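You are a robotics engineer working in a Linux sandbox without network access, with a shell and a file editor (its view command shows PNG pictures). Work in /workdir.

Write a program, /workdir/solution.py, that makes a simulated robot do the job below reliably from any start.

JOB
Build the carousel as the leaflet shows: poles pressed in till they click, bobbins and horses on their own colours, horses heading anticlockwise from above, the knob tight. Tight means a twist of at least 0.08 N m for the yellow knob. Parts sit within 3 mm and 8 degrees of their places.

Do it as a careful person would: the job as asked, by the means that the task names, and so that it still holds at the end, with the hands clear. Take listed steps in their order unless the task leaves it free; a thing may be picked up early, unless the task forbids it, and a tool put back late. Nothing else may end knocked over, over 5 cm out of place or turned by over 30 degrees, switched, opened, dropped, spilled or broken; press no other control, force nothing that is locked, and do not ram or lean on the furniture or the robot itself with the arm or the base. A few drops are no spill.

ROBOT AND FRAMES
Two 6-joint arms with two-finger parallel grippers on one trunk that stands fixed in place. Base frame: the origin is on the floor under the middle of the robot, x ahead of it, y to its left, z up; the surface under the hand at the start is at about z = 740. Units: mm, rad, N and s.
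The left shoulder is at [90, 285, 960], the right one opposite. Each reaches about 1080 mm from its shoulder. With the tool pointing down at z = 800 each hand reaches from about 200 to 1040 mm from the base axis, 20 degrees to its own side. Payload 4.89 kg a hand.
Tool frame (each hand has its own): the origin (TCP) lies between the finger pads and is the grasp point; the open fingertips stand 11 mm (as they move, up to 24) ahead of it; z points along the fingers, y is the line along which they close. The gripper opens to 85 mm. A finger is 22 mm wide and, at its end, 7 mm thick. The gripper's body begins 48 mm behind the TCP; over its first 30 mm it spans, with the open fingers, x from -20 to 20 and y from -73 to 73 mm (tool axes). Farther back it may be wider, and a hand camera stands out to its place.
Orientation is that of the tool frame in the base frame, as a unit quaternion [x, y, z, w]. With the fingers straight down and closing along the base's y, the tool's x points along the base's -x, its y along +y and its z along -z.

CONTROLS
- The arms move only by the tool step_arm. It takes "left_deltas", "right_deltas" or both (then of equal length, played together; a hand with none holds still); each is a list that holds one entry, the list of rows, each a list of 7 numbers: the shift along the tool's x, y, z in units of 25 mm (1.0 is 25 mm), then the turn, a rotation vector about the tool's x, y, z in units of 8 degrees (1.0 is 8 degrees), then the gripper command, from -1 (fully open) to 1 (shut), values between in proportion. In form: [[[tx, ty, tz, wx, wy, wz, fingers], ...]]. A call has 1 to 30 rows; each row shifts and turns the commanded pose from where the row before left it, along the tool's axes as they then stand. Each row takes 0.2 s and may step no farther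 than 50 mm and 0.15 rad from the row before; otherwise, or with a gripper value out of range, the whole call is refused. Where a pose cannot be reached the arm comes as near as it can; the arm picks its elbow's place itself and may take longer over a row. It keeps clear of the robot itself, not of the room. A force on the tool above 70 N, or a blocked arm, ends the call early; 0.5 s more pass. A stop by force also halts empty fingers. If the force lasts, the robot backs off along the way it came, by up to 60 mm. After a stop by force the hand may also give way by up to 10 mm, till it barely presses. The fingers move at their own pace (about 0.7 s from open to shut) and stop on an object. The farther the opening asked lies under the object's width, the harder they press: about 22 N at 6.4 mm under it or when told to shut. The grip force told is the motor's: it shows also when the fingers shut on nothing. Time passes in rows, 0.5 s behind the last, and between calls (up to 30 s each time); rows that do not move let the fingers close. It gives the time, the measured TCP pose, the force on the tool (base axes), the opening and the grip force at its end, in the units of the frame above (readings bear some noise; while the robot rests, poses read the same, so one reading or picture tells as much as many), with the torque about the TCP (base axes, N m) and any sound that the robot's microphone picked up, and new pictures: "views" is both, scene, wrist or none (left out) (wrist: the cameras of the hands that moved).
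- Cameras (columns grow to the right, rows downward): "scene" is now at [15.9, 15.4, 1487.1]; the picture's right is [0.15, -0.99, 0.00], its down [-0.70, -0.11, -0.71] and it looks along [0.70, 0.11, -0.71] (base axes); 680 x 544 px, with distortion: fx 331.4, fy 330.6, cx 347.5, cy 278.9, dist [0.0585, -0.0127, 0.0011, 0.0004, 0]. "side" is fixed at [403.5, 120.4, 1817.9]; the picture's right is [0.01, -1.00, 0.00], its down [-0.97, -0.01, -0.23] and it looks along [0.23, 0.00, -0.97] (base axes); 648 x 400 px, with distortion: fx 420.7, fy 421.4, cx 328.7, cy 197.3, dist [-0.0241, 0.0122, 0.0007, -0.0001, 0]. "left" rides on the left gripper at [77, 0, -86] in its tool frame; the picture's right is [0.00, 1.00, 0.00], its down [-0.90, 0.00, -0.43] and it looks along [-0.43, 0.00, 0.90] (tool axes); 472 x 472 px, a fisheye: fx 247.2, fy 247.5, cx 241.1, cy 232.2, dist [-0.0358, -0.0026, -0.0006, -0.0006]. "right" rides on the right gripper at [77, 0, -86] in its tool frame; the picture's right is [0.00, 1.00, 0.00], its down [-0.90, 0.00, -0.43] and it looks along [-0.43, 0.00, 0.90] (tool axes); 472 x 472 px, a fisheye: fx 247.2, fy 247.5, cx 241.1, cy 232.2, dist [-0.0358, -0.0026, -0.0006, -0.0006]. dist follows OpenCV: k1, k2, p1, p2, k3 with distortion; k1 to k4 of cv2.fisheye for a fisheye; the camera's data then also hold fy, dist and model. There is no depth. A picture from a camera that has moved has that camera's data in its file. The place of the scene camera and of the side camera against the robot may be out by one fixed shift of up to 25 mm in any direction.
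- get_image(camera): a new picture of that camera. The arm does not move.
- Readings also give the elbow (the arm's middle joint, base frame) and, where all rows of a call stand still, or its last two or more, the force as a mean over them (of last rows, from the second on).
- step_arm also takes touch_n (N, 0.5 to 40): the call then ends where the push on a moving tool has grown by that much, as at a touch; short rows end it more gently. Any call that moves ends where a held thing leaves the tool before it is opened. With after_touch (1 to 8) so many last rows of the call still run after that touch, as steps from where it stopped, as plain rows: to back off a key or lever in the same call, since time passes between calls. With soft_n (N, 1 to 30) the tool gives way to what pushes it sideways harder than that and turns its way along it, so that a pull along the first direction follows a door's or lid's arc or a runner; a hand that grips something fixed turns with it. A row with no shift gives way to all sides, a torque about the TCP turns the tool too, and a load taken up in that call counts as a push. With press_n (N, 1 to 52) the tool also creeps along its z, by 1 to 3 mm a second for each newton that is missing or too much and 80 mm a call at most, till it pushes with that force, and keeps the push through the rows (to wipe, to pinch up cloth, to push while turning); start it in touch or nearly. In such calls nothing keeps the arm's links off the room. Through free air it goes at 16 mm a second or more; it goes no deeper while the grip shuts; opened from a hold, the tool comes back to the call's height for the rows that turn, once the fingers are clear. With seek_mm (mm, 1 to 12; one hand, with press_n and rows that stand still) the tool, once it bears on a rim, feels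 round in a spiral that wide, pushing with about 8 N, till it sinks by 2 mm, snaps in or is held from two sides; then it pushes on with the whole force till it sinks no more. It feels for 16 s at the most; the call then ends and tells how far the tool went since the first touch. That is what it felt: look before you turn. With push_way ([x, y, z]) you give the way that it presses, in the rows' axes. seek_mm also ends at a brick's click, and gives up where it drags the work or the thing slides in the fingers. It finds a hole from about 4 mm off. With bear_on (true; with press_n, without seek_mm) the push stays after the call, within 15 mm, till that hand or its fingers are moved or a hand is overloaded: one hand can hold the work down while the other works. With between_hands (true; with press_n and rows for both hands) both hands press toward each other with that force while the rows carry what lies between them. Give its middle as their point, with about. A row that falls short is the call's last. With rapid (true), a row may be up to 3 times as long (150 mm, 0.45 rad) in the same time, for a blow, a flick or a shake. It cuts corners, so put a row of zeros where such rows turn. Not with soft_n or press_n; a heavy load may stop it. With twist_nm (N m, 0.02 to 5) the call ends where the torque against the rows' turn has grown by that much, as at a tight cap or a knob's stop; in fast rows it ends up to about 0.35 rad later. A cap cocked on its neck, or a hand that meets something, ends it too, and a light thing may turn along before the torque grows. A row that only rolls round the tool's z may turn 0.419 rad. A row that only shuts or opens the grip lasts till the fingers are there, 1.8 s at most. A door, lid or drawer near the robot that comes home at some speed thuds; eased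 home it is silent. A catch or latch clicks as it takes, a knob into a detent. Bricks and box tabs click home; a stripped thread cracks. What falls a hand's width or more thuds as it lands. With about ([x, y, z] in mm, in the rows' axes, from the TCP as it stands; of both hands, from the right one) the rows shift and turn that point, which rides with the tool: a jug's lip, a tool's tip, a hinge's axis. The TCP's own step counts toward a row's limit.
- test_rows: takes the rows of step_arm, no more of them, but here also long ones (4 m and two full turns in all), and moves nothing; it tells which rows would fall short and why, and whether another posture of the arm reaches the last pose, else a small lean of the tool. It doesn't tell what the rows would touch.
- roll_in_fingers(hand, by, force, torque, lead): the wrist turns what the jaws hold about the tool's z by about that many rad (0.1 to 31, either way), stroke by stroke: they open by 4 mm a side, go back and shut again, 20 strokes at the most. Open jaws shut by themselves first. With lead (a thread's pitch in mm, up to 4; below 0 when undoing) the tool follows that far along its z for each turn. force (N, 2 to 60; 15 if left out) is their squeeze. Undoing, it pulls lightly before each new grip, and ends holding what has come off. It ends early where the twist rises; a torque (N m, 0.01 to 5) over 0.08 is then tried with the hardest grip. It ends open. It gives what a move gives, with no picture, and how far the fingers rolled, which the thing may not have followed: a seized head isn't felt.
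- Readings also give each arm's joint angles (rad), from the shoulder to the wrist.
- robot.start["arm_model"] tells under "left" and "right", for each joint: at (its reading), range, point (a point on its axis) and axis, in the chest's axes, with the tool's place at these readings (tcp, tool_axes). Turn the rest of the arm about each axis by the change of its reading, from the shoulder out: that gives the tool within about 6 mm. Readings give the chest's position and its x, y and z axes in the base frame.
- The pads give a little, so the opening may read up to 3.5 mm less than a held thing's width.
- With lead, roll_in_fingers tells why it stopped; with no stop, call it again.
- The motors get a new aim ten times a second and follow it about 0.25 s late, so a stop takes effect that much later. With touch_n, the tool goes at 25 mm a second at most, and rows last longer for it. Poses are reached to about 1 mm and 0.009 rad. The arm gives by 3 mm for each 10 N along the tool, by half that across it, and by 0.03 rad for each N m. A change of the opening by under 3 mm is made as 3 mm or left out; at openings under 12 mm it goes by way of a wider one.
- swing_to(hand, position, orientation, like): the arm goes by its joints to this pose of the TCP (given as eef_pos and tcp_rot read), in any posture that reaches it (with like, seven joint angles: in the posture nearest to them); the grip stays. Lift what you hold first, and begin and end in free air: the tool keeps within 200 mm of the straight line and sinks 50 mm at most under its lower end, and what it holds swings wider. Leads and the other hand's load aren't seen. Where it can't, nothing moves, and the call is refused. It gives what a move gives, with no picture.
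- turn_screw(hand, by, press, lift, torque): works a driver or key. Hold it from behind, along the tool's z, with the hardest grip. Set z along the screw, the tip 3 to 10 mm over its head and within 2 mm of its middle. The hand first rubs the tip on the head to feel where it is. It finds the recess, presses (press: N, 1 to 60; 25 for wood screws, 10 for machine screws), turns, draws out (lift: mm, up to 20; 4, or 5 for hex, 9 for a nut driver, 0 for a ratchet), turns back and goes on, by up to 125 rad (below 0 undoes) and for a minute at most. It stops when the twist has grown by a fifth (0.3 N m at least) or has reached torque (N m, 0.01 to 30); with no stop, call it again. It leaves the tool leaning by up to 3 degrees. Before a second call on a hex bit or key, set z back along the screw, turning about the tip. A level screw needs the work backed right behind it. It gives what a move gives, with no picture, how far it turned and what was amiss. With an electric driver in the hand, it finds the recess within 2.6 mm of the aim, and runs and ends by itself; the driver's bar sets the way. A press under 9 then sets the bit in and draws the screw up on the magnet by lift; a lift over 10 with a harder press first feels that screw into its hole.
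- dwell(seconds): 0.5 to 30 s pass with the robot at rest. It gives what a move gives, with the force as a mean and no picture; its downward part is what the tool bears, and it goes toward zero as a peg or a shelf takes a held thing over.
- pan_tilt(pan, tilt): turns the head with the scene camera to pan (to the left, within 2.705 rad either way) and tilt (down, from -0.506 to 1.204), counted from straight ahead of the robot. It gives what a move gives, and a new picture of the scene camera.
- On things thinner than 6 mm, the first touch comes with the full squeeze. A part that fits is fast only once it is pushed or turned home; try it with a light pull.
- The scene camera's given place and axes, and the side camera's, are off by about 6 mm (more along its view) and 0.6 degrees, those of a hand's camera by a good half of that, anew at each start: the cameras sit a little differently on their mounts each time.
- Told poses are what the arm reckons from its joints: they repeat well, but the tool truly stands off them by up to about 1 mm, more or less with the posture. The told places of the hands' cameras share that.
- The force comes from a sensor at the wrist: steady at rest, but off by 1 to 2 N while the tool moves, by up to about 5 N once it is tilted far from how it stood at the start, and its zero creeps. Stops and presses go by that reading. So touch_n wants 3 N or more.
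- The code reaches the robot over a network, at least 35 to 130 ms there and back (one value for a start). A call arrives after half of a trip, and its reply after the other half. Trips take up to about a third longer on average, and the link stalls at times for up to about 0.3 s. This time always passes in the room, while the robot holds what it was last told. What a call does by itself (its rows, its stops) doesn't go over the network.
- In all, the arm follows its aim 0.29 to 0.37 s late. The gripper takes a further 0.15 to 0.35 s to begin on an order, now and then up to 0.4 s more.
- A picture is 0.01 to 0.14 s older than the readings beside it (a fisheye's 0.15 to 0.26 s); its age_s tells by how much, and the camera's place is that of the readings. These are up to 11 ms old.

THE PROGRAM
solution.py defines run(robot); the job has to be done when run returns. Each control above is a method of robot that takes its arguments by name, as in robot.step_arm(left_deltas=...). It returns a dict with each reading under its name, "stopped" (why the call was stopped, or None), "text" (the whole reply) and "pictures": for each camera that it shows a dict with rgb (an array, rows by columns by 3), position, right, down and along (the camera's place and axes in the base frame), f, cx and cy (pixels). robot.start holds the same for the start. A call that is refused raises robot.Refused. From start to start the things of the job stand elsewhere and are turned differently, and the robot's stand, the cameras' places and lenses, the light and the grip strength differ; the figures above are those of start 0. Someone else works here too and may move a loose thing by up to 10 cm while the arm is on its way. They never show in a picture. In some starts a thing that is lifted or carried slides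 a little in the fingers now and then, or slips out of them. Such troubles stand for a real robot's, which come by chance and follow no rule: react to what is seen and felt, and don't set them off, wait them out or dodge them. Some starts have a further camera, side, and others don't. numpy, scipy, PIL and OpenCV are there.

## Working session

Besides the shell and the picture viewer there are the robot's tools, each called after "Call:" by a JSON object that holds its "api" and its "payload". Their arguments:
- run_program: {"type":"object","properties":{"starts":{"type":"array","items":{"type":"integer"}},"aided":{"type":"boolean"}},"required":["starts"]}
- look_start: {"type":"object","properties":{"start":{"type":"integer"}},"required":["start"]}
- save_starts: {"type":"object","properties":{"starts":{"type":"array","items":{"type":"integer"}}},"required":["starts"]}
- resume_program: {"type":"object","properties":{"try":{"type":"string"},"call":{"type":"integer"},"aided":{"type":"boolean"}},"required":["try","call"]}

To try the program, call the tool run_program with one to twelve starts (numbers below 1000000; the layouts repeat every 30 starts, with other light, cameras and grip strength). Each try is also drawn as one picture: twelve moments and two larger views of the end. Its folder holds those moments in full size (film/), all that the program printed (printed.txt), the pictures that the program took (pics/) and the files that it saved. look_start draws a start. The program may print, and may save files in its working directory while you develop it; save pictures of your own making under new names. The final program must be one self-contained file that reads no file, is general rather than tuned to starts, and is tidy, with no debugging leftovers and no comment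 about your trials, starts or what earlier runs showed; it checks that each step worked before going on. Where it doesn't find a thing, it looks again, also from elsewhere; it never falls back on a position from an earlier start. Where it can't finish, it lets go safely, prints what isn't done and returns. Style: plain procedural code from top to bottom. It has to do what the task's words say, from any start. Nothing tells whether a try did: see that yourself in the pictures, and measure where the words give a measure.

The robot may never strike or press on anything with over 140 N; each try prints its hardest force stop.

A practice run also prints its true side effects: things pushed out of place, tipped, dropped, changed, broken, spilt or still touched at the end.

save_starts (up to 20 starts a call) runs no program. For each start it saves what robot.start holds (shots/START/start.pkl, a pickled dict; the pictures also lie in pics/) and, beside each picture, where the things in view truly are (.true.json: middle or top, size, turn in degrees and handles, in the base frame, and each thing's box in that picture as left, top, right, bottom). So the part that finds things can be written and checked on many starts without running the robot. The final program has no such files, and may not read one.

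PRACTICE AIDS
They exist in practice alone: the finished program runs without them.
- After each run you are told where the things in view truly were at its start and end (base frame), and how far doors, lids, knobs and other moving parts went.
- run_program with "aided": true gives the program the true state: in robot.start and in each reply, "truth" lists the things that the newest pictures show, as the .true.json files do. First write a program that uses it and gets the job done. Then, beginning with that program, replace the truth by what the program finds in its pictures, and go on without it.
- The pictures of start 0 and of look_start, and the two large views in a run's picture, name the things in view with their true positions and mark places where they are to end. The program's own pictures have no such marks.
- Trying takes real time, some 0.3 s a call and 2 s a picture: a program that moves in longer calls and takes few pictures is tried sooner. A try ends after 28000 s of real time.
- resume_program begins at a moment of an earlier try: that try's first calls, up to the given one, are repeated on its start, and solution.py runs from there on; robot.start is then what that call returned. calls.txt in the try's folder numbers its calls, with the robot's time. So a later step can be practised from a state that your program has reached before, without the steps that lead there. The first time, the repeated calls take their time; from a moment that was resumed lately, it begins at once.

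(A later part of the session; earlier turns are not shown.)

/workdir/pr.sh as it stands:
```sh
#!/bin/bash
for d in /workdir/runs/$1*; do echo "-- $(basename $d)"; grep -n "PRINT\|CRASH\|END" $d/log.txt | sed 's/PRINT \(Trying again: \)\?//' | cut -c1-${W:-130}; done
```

Call:
{"api": "run_program", "payload": {"starts": [60,61,62,63,64,65,66,67,68,69]}}

```text
start 60: the program ran to its end; ended at 1749 s after 774 calls; force stops 0; side effects: none; picture: runs/027_start60/film.png
truly, at the start (base frame, mm): carousel foot middle [744.0, 40.0, 853.0], turned -94.0 degrees; carousel turntable middle [755.0, 301.0, 758.0], turned 6.0 degrees; centre column middle [567.0, 440.0, 792.0], turned -18.0 degrees; red bobbin middle [515.0, -142.0, 750.0], turned -115.0 degrees; red horse middle [588.0, 67.0, 769.0], turned 50.0 degrees; yellow bobbin middle [647.0, -82.0, 761.0], turned 49.0 degrees; yellow horse middle [523.0, 278.0, 769.0], turned 134.0 degrees; green bobbin middle [577.0, -299.0, 753.0], turned -141.0 degrees; green horse middle [545.0, 490.0, 769.0], turned -179.0 degrees; purple bobbin middle [592.0, -60.0, 758.0], turned -175.0 degrees; purple horse middle [651.0, 575.0, 769.0], turned 129.0 degrees; orange bobbin middle [526.0, -20.0, 755.0], turned -177.0 degrees; orange horse middle [588.0, 210.0, 769.0], turned -16.0 degrees; striped canopy middle [777.0, -174.0, 766.0], turned 89.0 degrees; white pole middle [638.0, -332.0, 805.0], turned -88.0 degrees; white pole middle [676.0, -330.0, 805.0], turned -88.0 degrees
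truly, at the end (base frame, mm): carousel foot middle [744.0, 40.0, 853.0], turned -94.0 degrees; carousel turntable middle [743.0, 40.0, 777.0], turned 64.0 degrees; centre column middle [744.0, 40.0, 848.0], turned -63.0 degrees; red bobbin middle [807.0, 10.0, 795.0], turned -65.0 degrees; red horse middle [807.0, 12.0, 821.0], turned 67.0 degrees; yellow bobbin middle [792.0, 91.0, 806.0], turned 82.0 degrees; yellow horse middle [790.0, 92.0, 843.0], turned 138.0 degrees; green bobbin middle [710.0, 101.0, 798.0], turned -149.0 degrees; green horse middle [708.0, 100.0, 827.0], turned -153.0 degrees; purple bobbin middle [675.0, 28.0, 803.0], turned -180.0 degrees; purple horse middle [675.0, 24.0, 837.0], turned -80.0 degrees; orange bobbin middle [734.0, -29.0, 801.0], turned -169.0 degrees; orange horse middle [737.0, -30.0, 832.0], turned -6.0 degrees; striped canopy middle [744.0, 41.0, 926.0], turned -2.0 degrees; white pole middle [710.0, 102.0, 832.0], turned -21.0 degrees; white pole middle [675.0, 27.0, 832.0], turned -49.0 degrees
The carousel is built.

start 61: the program ran to its end; ended at 1740 s after 747 calls; force stops 0; side effects: none; picture: runs/027_start61/film.png
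truly, at the start (base frame, mm): carousel foot middle [680.0, -85.0, 853.0], turned -90.0 degrees; carousel turntable middle [749.0, 161.0, 758.0], turned -1.0 degrees; centre column middle [608.0, 302.0, 792.0], turned 93.0 degrees; red bobbin middle [799.0, 27.0, 750.0], turned 122.0 degrees; red horse middle [604.0, 384.0, 769.0], turned 90.0 degrees; yellow bobbin middle [467.0, -259.0, 761.0], turned 114.0 degrees; yellow horse middle [490.0, 3.0, 769.0], turned -97.0 degrees; green bobbin middle [543.0, -33.0, 753.0], turned -155.0 degrees; green horse middle [491.0, 395.0, 769.0], turned 163.0 degrees; purple bobbin middle [571.0, -484.0, 758.0], turned -28.0 degrees; purple horse middle [504.0, -115.0, 769.0], turned -89.0 degrees; orange bobbin middle [461.0, -123.0, 755.0], turned 138.0 degrees; orange horse middle [519.0, 217.0, 769.0], turned 9.0 degrees; striped canopy middle [600.0, -291.0, 766.0], turned -93.0 degrees; white pole middle [720.0, -548.0, 805.0], turned -55.0 degrees; white pole middle [751.0, -526.0, 805.0], turned -55.0 degrees
truly, at the end (base frame, mm): carousel foot middle [736.0, -98.0, 853.0], turned -102.0 degrees; carousel turntable middle [735.0, -98.0, 777.0], turned -11.0 degrees; centre column middle [735.0, -98.0, 848.0], turned 57.0 degrees; red bobbin middle [722.0, -166.0, 795.0], turned -125.0 degrees; red horse middle [724.0, -167.0, 821.0], turned -8.0 degrees; yellow bobbin middle [796.0, -131.0, 806.0], turned 122.0 degrees; yellow horse middle [797.0, -130.0, 843.0], turned 63.0 degrees; green bobbin middle [786.0, -50.0, 798.0], turned 176.0 degrees; green horse middle [784.0, -48.0, 827.0], turned 134.0 degrees; purple bobbin middle [705.0, -34.0, 803.0], turned -12.0 degrees; purple horse middle [702.0,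 -36.0, 837.0], turned -156.0 degrees; orange bobbin middle [665.0, -106.0, 801.0], turned 110.0 degrees; orange horse middle [666.0, -108.0, 832.0], turned -81.0 degrees; striped canopy middle [736.0, -98.0, 926.0], turned 144.0 degrees; white pole middle [786.0, -50.0, 832.0], turned -37.0 degrees; white pole middle [705.0, -34.0, 832.0], turned -24.0 degrees
The carousel is built.

start 62: the program ran to its end; ended at 1752 s after 729 calls; force stops 0; side effects: none; picture: runs/027_start62/film.png
truly, at the start (base frame, mm): carousel foot middle [688.0, 21.0, 853.0], turned -92.0 degrees; carousel turntable middle [734.0, 224.0, 758.0], turned 2.0 degrees; centre column middle [592.0, 179.0, 792.0], turned 31.0 degrees; red bobbin middle [846.0, -38.0, 750.0], turned 129.0 degrees; red horse middle [573.0, 327.0, 769.0], turned 148.0 degrees; yellow bobbin middle [503.0, 130.0, 761.0], turned 126.0 degrees; yellow horse middle [523.0, -121.0, 769.0], turned -94.0 degrees; green bobbin middle [467.0, -86.0, 753.0], turned 109.0 degrees; green horse middle [508.0, 206.0, 769.0], turned -57.0 degrees; purple bobbin middle [485.0, -253.0, 758.0], turned -177.0 degrees; purple horse middle [719.0, 439.0, 769.0], turned -160.0 degrees; orange bobbin middle [514.0, -197.0, 755.0], turned -11.0 degrees; orange horse middle [545.0, 76.0, 769.0], turned 175.0 degrees; striped canopy middle [678.0, -199.0, 766.0], turned 179.0 degrees; white pole middle [698.0, -356.0, 805.0], turned -113.0 degrees; white pole middle [733.0, -371.0, 805.0], turned -113.0 degrees
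truly, at the end (base frame, mm): carousel foot middle [689.0, 21.0, 853.0], turned -92.0 degrees; carousel turntable middle [689.0, 21.0, 777.0], turned 72.0 degrees; centre column middle [689.0, 21.0, 848.0], turned 13.0 degrees; red bobbin middle [756.0, -1.0, 795.0], turned 165.0 degrees; red horse middle [756.0, 2.0, 821.0], turned 72.0 degrees; yellow bobbin middle [731.0, 77.0, 806.0], turned 111.0 degrees; yellow horse middle [728.0, 79.0, 843.0], turned 143.0 degrees; green bobbin middle [648.0, 79.0, 798.0], turned 142.0 degrees; green horse middle [646.0, 77.0, 827.0], turned -144.0 degrees; purple bobbin middle [623.0, 1.0, 803.0], turned -90.0 degrees; purple horse middle [623.0, -2.0, 837.0], turned -72.0 degrees; orange bobbin middle [689.0, -49.0, 801.0], turned 26.0 degrees; orange horse middle [691.0, -49.0, 832.0], turned -1.0 degrees; striped canopy middle [689.0, 21.0, 926.0], turned 102.0 degrees; white pole middle [756.0, -1.0, 832.0], turned -79.0 degrees; white pole middle [731.0, 78.0, 832.0], turned -87.0 degrees
The carousel is built.

start 63: the program ran to its end; ended at 1582 s after 699 calls; force stops 0; side effects: none; picture: runs/027_start63/film.png
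truly, at the start (base frame, mm): carousel foot middle [686.0, 64.0, 853.0], turned -87.0 degrees; carousel turntable middle [716.0, 278.0, 758.0], turned -2.0 degrees; centre column middle [544.0, 479.0, 792.0], turned 22.0 degrees; red bobbin middle [542.0, 88.0, 750.0], turned 119.0 degrees; red horse middle [479.0, 21.0, 769.0], turned -91.0 degrees; yellow bobbin middle [535.0, -260.0, 761.0], turned 132.0 degrees; yellow horse middle [461.0, 241.0, 769.0], turned -103.0 degrees; green bobbin middle [552.0, 38.0, 753.0], turned 49.0 degrees; green horse middle [814.0, 509.0, 769.0], turned -81.0 degrees; purple bobbin middle [612.0, -309.0, 758.0], turned 146.0 degrees; purple horse middle [632.0, 434.0, 769.0], turned -150.0 degrees; orange bobbin middle [578.0, 192.0, 755.0], turned 34.0 degrees; orange horse middle [478.0, 332.0, 769.0], turned -100.0 degrees; striped canopy middle [675.0, -170.0, 766.0], turned -89.0 degrees; white pole middle [737.0, -337.0, 805.0], turned -99.0 degrees; white pole middle [774.0, -343.0, 805.0], turned -99.0 degrees
truly, at the end (base frame, mm): carousel foot middle [686.0, 63.0, 853.0], turned -88.0 degrees; carousel turntable middle [686.0, 64.0, 777.0], turned 8.0 degrees; centre column middle [686.0, 64.0, 848.0], turned -6.0 degrees; red bobbin middle [695.0, -6.0, 795.0], turned 130.0 degrees; red horse middle [697.0, -6.0, 821.0], turned 10.0 degrees; yellow bobbin middle [754.0, 51.0, 806.0], turned 172.0 degrees; yellow horse middle [755.0, 55.0, 843.0], turned 80.0 degrees; green bobbin middle [718.0, 125.0, 798.0], turned 33.0 degrees; green horse middle [717.0, 127.0, 827.0], turned 151.0 degrees; purple bobbin middle [637.0, 115.0, 803.0], turned 149.0 degrees; purple horse middle [635.0, 112.0, 837.0], turned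 -138.0 degrees; orange bobbin middle [623.0, 33.0, 801.0], turned 4.0 degrees; orange horse middle [624.0, 30.0, 832.0], turned -64.0 degrees; striped canopy middle [685.0, 64.0, 926.0], turned -178.0 degrees; white pole middle [719.0, 125.0, 832.0], turned -57.0 degrees; white pole middle [637.0, 114.0, 832.0], turned -86.0 degrees
The carousel is built.

start 64: the program ran to its end; ended at 2009 s after 875 calls; force stops 0; side effects: none; picture: runs/027_start64/film.png
truly, at the start (base frame, mm): carousel foot middle [738.0, 52.0, 853.0], turned -97.0 degrees; carousel turntable middle [770.0, 288.0, 758.0], turned -67.0 degrees; centre column middle [731.0, 452.0, 792.0], turned -103.0 degrees; red bobbin middle [554.0, -80.0, 750.0], turned 125.0 degrees; red horse middle [580.0, 263.0, 769.0], turned 129.0 degrees; yellow bobbin middle [523.0, -275.0, 761.0], turned -46.0 degrees; yellow horse middle [558.0, 78.0, 769.0], turned 113.0 degrees; green bobbin middle [509.0, -396.0, 753.0], turned -122.0 degrees; green horse middle [565.0, 380.0, 769.0], turned -36.0 degrees; purple bobbin middle [611.0, -196.0, 758.0], turned 154.0 degrees; purple horse middle [616.0, 172.0, 769.0], turned -91.0 degrees; orange bobbin middle [743.0, -387.0, 755.0], turned 11.0 degrees; orange horse middle [684.0, 558.0, 769.0], turned -170.0 degrees; striped canopy middle [780.0, -166.0, 766.0], turned -96.0 degrees; white pole middle [664.0, -320.0, 805.0], turned -90.0 degrees; white pole middle [702.0, -320.0, 805.0], turned -90.0 degrees
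truly, at the end (base frame, mm): carousel foot middle [739.0, 52.0, 853.0], turned -97.0 degrees; carousel turntable middle [739.0, 51.0, 777.0], turned -64.0 degrees; centre column middle [739.0, 51.0, 848.0], turned -132.0 degrees; red bobbin middle [676.0, 21.0, 795.0], turned 130.0 degrees; red horse middle [676.0, 18.0, 821.0], turned -65.0 degrees; yellow bobbin middle [748.0, -18.0, 806.0], turned -21.0 degrees; yellow horse middle [750.0, -18.0, 843.0], turned 10.0 degrees; green bobbin middle [808.0, 39.0, 798.0], turned 26.0 degrees; green horse middle [808.0, 41.0, 827.0], turned 80.0 degrees; purple bobbin middle [772.0, 113.0, 803.0], turned 141.0 degrees; purple horse middle [770.0, 115.0, 837.0], turned 152.0 degrees; orange bobbin middle [690.0, 102.0, 801.0], turned 60.0 degrees; orange horse middle [689.0, 101.0, 832.0], turned -135.0 degrees; striped canopy middle [739.0, 52.0, 926.0], turned 165.0 degrees; white pole middle [676.0, 21.0, 832.0], turned -34.0 degrees; white pole middle [748.0, -18.0, 832.0], turned -35.0 degrees
The carousel is built.

start 65: the program ran to its end; ended at 1688 s after 713 calls; force stops 0; side effects: none; picture: runs/027_start65/film.png
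truly, at the start (base frame, mm): carousel foot middle [776.0, -150.0, 853.0], turned 178.0 degrees; carousel turntable middle [675.0, 84.0, 758.0], turned -69.0 degrees; centre column middle [437.0, 62.0, 792.0], turned -176.0 degrees; red bobbin middle [560.0, -236.0, 750.0], turned 0.0 degrees; red horse middle [460.0, -46.0, 769.0], turned 86.0 degrees; yellow bobbin middle [499.0, -381.0, 761.0], turned 163.0 degrees; yellow horse middle [434.0, 367.0, 769.0], turned 49.0 degrees; green bobbin middle [438.0, -440.0, 753.0], turned 111.0 degrees; green horse middle [696.0, 344.0, 769.0], turned -173.0 degrees; purple bobbin middle [474.0, -499.0, 758.0], turned 28.0 degrees; purple horse middle [573.0, -173.0, 769.0], turned -149.0 degrees; orange bobbin middle [427.0, -362.0, 755.0], turned 135.0 degrees; orange horse middle [485.0, 191.0, 769.0], turned -179.0 degrees; striped canopy middle [691.0, -357.0, 766.0], turned -93.0 degrees; white pole middle [588.0, -520.0, 805.0], turned -102.0 degrees; white pole middle [625.0, -528.0, 805.0], turned -102.0 degrees
truly, at the end (base frame, mm): carousel foot middle [776.0, -150.0, 853.0], turned 178.0 degrees; carousel turntable middle [776.0, -150.0, 777.0], turned -41.0 degrees; centre column middle [776.0, -150.0, 848.0], turned 146.0 degrees; red bobbin middle [730.0, -202.0, 795.0], turned -42.0 degrees; red horse middle [732.0, -205.0, 821.0], turned -41.0 degrees; yellow bobbin middle [811.0, -210.0, 806.0], turned 162.0 degrees; yellow horse middle [813.0, -209.0, 843.0], turned 32.0 degrees; green bobbin middle [844.0, -134.0, 798.0], turned 141.0 degrees; green horse middle [844.0, -132.0, 827.0], turned 103.0 degrees; purple bobbin middle [782.0, -80.0, 803.0], turned 128.0 degrees; purple horse middle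 [779.0, -80.0, 837.0], turned 176.0 degrees; orange bobbin middle [711.0, -123.0, 801.0], turned 157.0 degrees; orange horse middle [710.0, -125.0, 832.0], turned -115.0 degrees; striped canopy middle [776.0, -150.0, 926.0], turned 177.0 degrees; white pole middle [711.0, -123.0, 832.0], turned -62.0 degrees; white pole middle [730.0, -203.0, 832.0], turned -71.0 degrees
The carousel is built.

start 66: the program ran to its end; ended at 1669 s after 709 calls; force stops 0; side effects: none; picture: runs/027_start66/film.png
truly, at the start (base frame, mm): carousel foot middle [625.0, 89.0, 853.0], turned -92.0 degrees; carousel turntable middle [686.0, 291.0, 758.0], turned 90.0 degrees; centre column middle [467.0, 484.0, 792.0], turned 98.0 degrees; red bobbin middle [485.0, 194.0, 750.0], turned -91.0 degrees; red horse middle [532.0, 236.0, 769.0], turned -110.0 degrees; yellow bobbin middle [777.0, -297.0, 761.0], turned 70.0 degrees; yellow horse middle [418.0, 62.0, 769.0], turned -164.0 degrees; green bobbin middle [434.0, -286.0, 753.0], turned -38.0 degrees; green horse middle [579.0, 512.0, 769.0], turned -34.0 degrees; purple bobbin middle [413.0, -40.0, 758.0], turned -105.0 degrees; purple horse middle [800.0, 115.0, 769.0], turned -108.0 degrees; orange bobbin middle [422.0, -83.0, 755.0], turned 29.0 degrees; orange horse middle [737.0, 497.0, 769.0], turned 79.0 degrees; striped canopy middle [643.0, -130.0, 766.0], turned -95.0 degrees; white pole middle [510.0, -302.0, 805.0], turned -87.0 degrees; white pole middle [548.0, -300.0, 805.0], turned -87.0 degrees
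truly, at the end (base frame, mm): carousel foot middle [625.0, 89.0, 853.0], turned -93.0 degrees; carousel turntable middle [624.0, 90.0, 777.0], turned 87.0 degrees; centre column middle [624.0, 89.0, 848.0], turned 68.0 degrees; red bobbin middle [694.0, 87.0, 795.0], turned -65.0 degrees; red horse middle [694.0, 89.0, 821.0], turned 88.0 degrees; yellow horse middle [646.0, 155.0, 843.0], turned 159.0 degrees; green bobbin middle [569.0, 133.0, 798.0], turned -32.0 degrees; green horse middle [568.0, 131.0, 827.0], turned -129.0 degrees; purple bobbin middle [566.0, 51.0, 803.0], turned -72.0 degrees; purple horse middle [567.0, 50.0, 837.0], turned -55.0 degrees; orange bobbin middle [642.0, 22.0, 801.0], turned 46.0 degrees; orange horse middle [646.0, 23.0, 832.0], turned 15.0 degrees; striped canopy middle [624.0, 89.0, 926.0], turned -119.0 degrees; white pole middle [569.0, 133.0, 832.0], turned -78.0 degrees; white pole middle [566.0, 51.0, 832.0], turned -27.0 degrees; white pole middle [643.0, 22.0, 832.0], turned -35.0 degrees
The carousel is built.

start 67: the program ran to its end; ended at 1752 s after 759 calls; force stops 0; side effects: none; picture: runs/027_start67/film.png
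truly, at the start (base frame, mm): carousel foot middle [645.0, -87.0, 853.0], turned -89.0 degrees; carousel turntable middle [724.0, 149.0, 758.0], turned 86.0 degrees; centre column middle [578.0, 186.0, 792.0], turned 124.0 degrees; red bobbin middle [534.0, -301.0, 750.0], turned -141.0 degrees; red horse middle [525.0, 78.0, 769.0], turned -16.0 degrees; yellow bobbin middle [578.0, -504.0, 761.0], turned -135.0 degrees; yellow horse middle [867.0, -109.0, 769.0], turned 166.0 degrees; green bobbin middle [548.0, -418.0, 753.0], turned -89.0 degrees; green horse middle [592.0, 287.0, 769.0], turned 164.0 degrees; purple bobbin middle [549.0, -224.0, 758.0], turned 36.0 degrees; purple horse middle [496.0, 203.0, 769.0], turned -7.0 degrees; orange bobbin middle [546.0, -554.0, 755.0], turned 85.0 degrees; orange horse middle [511.0, -144.0, 769.0], turned 129.0 degrees; striped canopy middle [686.0, -312.0, 766.0], turned -176.0 degrees; white pole middle [637.0, -521.0, 805.0], turned -81.0 degrees; white pole middle [675.0, -515.0, 805.0], turned -81.0 degrees
truly, at the end (base frame, mm): carousel foot middle [645.0, -86.0, 853.0], turned -90.0 degrees; carousel turntable middle [645.0, -87.0, 777.0], turned 115.0 degrees; centre column middle [645.0, -87.0, 848.0], turned 103.0 degrees; red bobbin middle [707.0, -57.0, 795.0], turned -153.0 degrees; red horse middle [706.0, -55.0, 821.0], turned 117.0 degrees; yellow bobbin middle [636.0, -17.0, 806.0], turned -51.0 degrees; yellow horse middle [634.0, -18.0, 843.0], turned -172.0 degrees; green bobbin middle [575.0, -74.0, 798.0], turned -36.0 degrees; green horse middle [576.0, -77.0, 827.0], turned -102.0 degrees; purple bobbin middle [611.0, -148.0, 803.0], turned 48.0 degrees; purple horse middle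 [614.0, -149.0, 837.0], turned -29.0 degrees; orange bobbin middle [693.0, -138.0, 801.0], turned 151.0 degrees; orange horse middle [695.0, -136.0, 832.0], turned 43.0 degrees; striped canopy middle [645.0, -86.0, 926.0], turned 117.0 degrees; white pole middle [636.0, -17.0, 832.0], turned -42.0 degrees; white pole middle [576.0, -74.0, 832.0], turned -51.0 degrees
The carousel is built.

start 68: the program ran to its end; ended at 2250 s after 955 calls; force stops 0; side effects: none; picture: runs/027_start68/film.png
truly, at the start (base frame, mm): carousel foot middle [784.0, -90.0, 853.0], turned 84.0 degrees; carousel turntable middle [789.0, 121.0, 758.0], turned -90.0 degrees; centre column middle [678.0, 289.0, 792.0], turned -98.0 degrees; red bobbin middle [598.0, -312.0, 750.0], turned 27.0 degrees; red horse middle [877.0, 302.0, 769.0], turned 81.0 degrees; yellow bobbin middle [584.0, -355.0, 761.0], turned -92.0 degrees; yellow horse middle [558.0, -30.0, 769.0], turned -117.0 degrees; green bobbin middle [644.0, -95.0, 753.0], turned 24.0 degrees; green horse middle [585.0, 283.0, 769.0], turned -80.0 degrees; purple bobbin middle [555.0, -540.0, 758.0], turned 128.0 degrees; purple horse middle [626.0, 386.0, 769.0], turned 129.0 degrees; orange bobbin middle [558.0, -121.0, 755.0], turned 15.0 degrees; orange horse middle [560.0, 183.0, 769.0], turned 65.0 degrees; striped canopy middle [804.0, -308.0, 766.0], turned -83.0 degrees; white pole middle [661.0, -467.0, 805.0], turned -100.0 degrees; white pole middle [699.0, -474.0, 805.0], turned -100.0 degrees
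truly, at the end (base frame, mm): carousel foot middle [830.0, -113.0, 853.0], turned 82.0 degrees; carousel turntable middle [829.0, -114.0, 777.0], turned -77.0 degrees; centre column middle [830.0, -114.0, 848.0], turned -140.0 degrees; red bobbin middle [761.0, -130.0, 795.0], turned 19.0 degrees; red horse middle [762.0, -132.0, 821.0], turned -77.0 degrees; yellow bobbin middle [824.0, -184.0, 806.0], turned -60.0 degrees; yellow horse middle [826.0, -183.0, 843.0], turned -2.0 degrees; green bobbin middle [893.0, -141.0, 798.0], turned 85.0 degrees; green horse middle [894.0, -138.0, 827.0], turned 70.0 degrees; purple bobbin middle [875.0, -60.0, 803.0], turned 96.0 degrees; purple horse middle [873.0, -58.0, 837.0], turned 139.0 degrees; orange bobbin middle [794.0, -54.0, 801.0], turned -13.0 degrees; orange horse middle [791.0, -55.0, 832.0], turned -149.0 degrees; striped canopy middle [830.0, -113.0, 926.0], turned -1.0 degrees; white pole middle [761.0, -130.0, 832.0], turned -107.0 degrees; white pole middle [824.0, -183.0, 832.0], turned -55.0 degrees
The carousel is built.

start 69: the program ran to its end; ended at 1675 s after 721 calls; force stops 0; side effects: none; picture: runs/027_start69/film.png
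truly, at the start (base frame, mm): carousel foot middle [703.0, 5.0, 853.0], turned -86.0 degrees; carousel turntable middle [692.0, 234.0, 758.0], turned -81.0 degrees; centre column middle [593.0, 433.0, 792.0], turned -37.0 degrees; red bobbin middle [469.0, -196.0, 750.0], turned 10.0 degrees; red horse middle [522.0, 266.0, 770.0], turned 8.0 degrees; yellow bobbin middle [557.0, -190.0, 761.0], turned -22.0 degrees; yellow horse middle [567.0, -96.0, 769.0], turned -65.0 degrees; green bobbin middle [567.0, -459.0, 753.0], turned 99.0 degrees; green horse middle [494.0, 428.0, 769.0], turned 129.0 degrees; purple bobbin middle [489.0, -78.0, 758.0], turned 102.0 degrees; purple horse middle [491.0, 89.0, 769.0], turned 60.0 degrees; orange bobbin middle [713.0, -514.0, 755.0], turned 51.0 degrees; orange horse middle [452.0, 263.0, 769.0], turned 85.0 degrees; striped canopy middle [789.0, -251.0, 766.0], turned 81.0 degrees; white pole middle [614.0, -420.0, 805.0], turned -90.0 degrees; white pole middle [652.0, -420.0, 805.0], turned -90.0 degrees
truly, at the end (base frame, mm): carousel foot middle [703.0, 6.0, 853.0], turned -86.0 degrees; carousel turntable middle [702.0, 6.0, 777.0], turned -64.0 degrees; centre column middle [702.0, 6.0, 848.0], turned -76.0 degrees; red bobbin middle [639.0, -25.0, 795.0], turned 25.0 degrees; red horse middle [640.0, -27.0, 821.0], turned -64.0 degrees; yellow bobbin middle [712.0, -63.0, 806.0], turned -17.0 degrees; yellow horse middle [713.0, -63.0, 843.0], turned 10.0 degrees; green horse middle [772.0, -4.0, 827.0], turned 79.0 degrees; purple bobbin middle [735.0, 67.0, 803.0], turned 101.0 degrees; purple horse middle [733.0, 69.0, 837.0], turned 151.0 degrees; orange bobbin middle [654.0, 57.0, 801.0], turned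 81.0 degrees; orange horse middle [652.0, 55.0, 832.0], turned -138.0 degrees; striped canopy middle [702.0, 6.0, 926.0], turned 14.0 degrees; white pole middle [654.0, 56.0, 832.0], turned -85.0 degrees; white pole middle [639.0, -25.0, 832.0], turned -35.0 degrees; white pole middle [712.0, -64.0, 832.0], turned -42.0 degrees
The carousel is built.
```

```bash
cd /workdir; ./pr.sh 027 | grep -v "END\|is built"; grep -h -A6 "mount/start_thread" runs/027_start6[012]/log.txt | cut -c1-150
```

```text
-- 027_start60
661:the orange horse slid in the fingers.
967:the knob slid in the fingers.
-- 027_start61
52:not where it was: foot.
-- 027_start62
915:the knob slid in the fingers.
-- 027_start63
-- 027_start64
447:the orange bobbin slid in the fingers.
609:the red horse slid in the fingers.
776:the purple horse slid in the fingers.
876:the canopy slipped out of the fingers.
-- 027_start65
-- 027_start66
-- 027_start67
-- 027_start68
94:the carousel does not stand as it did.
248:the right arm has no free way.
372:not where it was: red bobbin.
519:the right arm has no free way.
526:the right arm has no free way.
639:the red horse slid in the fingers.
705:the green horse slipped out of the fingers.
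891:the purple horse slid in the fingers.
1028:the yellow horse slid in the fingers.
1035:the yellow horse is not quite where it was.
-- 027_start69
#763 t1581 mount/start_thread l 27 {'press_n': 4, 'twist_nm': 0.15} [743.2  40.4 990. ] F [-3.7  1.5  3.6] Mz 0.000 w 30.0 g 21.8 
#764 t1582 rise/move l 2  [743.3  40.4 990. ] F [-3.   0.6  0.2] Mz -0.030 w 30.0 g 21.4 
#766 t1584 rise/move l 2  [743.3  40.4 990. ] F [-0.8 -0.4 -5.1] Mz -0.030 w 30.0 g 21.8 
#768 t1587 rise/move l 4  [743.3  40.4 990.1] F [-1.6  0.   1.7] Mz -0.040 w 30.0 g 21.8 
#769 t1650 mount/tighten l 0 {'hand': 'left', 'by': 31, 'force': 20, 'torque': 0.15, 'lead': 1.25} [743.6  40.1 987. ] F [-0.3  0.1  0.1] Mz -0.030 w 
#770 t1714 mount/tighten l 0 {'hand': 'left', 'by': 31, 'force': 20, 'torque': 0.15, 'lead': 1.25} [744.7  40.1 984.4] F [0.1 0.3 0.4] Mz -0.040 w 45.
#771 t1740 mount/tighten l 0 {'hand': 'left', 'by': 31, 'force': 20, 'torque': 0.15, 'lead': 1.25} [744.2  39.6 984.4] F [0.7 0.7 0.1] Mz -0.020 w 45.
--
#734 t1570 mount/start_thread r 27 {'press_n': 4, 'twist_nm': 0.15} [736.2 -97.2 990.1] F [-3.3  1.6  3.2] Mz 0.010 w 29.6 g 36.2 
#735 t1571 rise/move r 2  [736.3 -97.3 990.1] F [-3.5  2.2  1.2] Mz 0.000 w 29.6 g 35.6 
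#737 t1573 rise/move r 2  [736.5 -97.5 990.2] F [-2.5  1.8 -2.6] Mz 0.000 w 29.6 g 35.7 
#739 t1575 rise/move r 2  [736.6 -97.7 990.3] F [ -0.7  -0.2 -10.6] Mz 0.000 w 29.6 g 35.6 
#741 t1578 rise/move r 6  [736.5 -97.6 990. ] F [-3.2  1.8 -0.7] Mz -0.020 w 29.6 g 35.9 
#742 t1642 mount/tighten r 0 {'hand': 'right', 'by': 31, 'force': 20, 'torque': 0.15, 'lead': 1.25} [735.9 -98.3 987.4] F [-0.3 -0.3  0.5] Mz -0.010 w
#743 t1706 mount/tighten r 0 {'hand': 'right', 'by': 31, 'force': 20, 'torque': 0.15, 'lead': 1.25} [735.9 -97.6 984.8] F [ 0.2 -0.4  0.5] Mz -0.010 w
--
#718 t1581 mount/start_thread r 28 {'press_n': 4, 'twist_nm': 0.15} [689.   20.8 988.7] F [-0.4  0.6  3.3] Mz 0.040 w 29.5 g 30.8 
#719 t1582 rise/move r 2  [689.   20.8 988.7] F [0.1 0.7 0.4] Mz 0.010 w 29.5 g 31.2 
#721 t1584 rise/move r 2  [689.2  20.9 988.7] F [-0.4  0.7 -4.6] Mz 0.010 w 29.5 g 31.5 
#723 t1587 rise/move r 4  [689.2  20.9 988.7] F [-0.9  0.3  2. ] Mz 0.020 w 29.5 g 30.6 
#724 t1652 mount/tighten r 0 {'hand': 'right', 'by': 31, 'force': 20, 'torque': 0.15, 'lead': 1.25} [688.5  20.9 986.3] F [-0.1  0.5  0. ] Mz 0.030 w 
#725 t1718 mount/tighten r 0 {'hand': 'right', 'by': 31, 'force': 20, 'torque': 0.15, 'lead': 1.25} [689.   21.1 984.7] F [-0.1  0.6 -0.1] Mz 0.020 w 
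#726 t1742 mount/tighten r 0 {'hand': 'right', 'by': 31, 'force': 20, 'torque': 0.15, 'lead': 1.25} [689.2  21.3 984.7] F [ 0.   0.3 -0.3] Mz 0.000 w 
```

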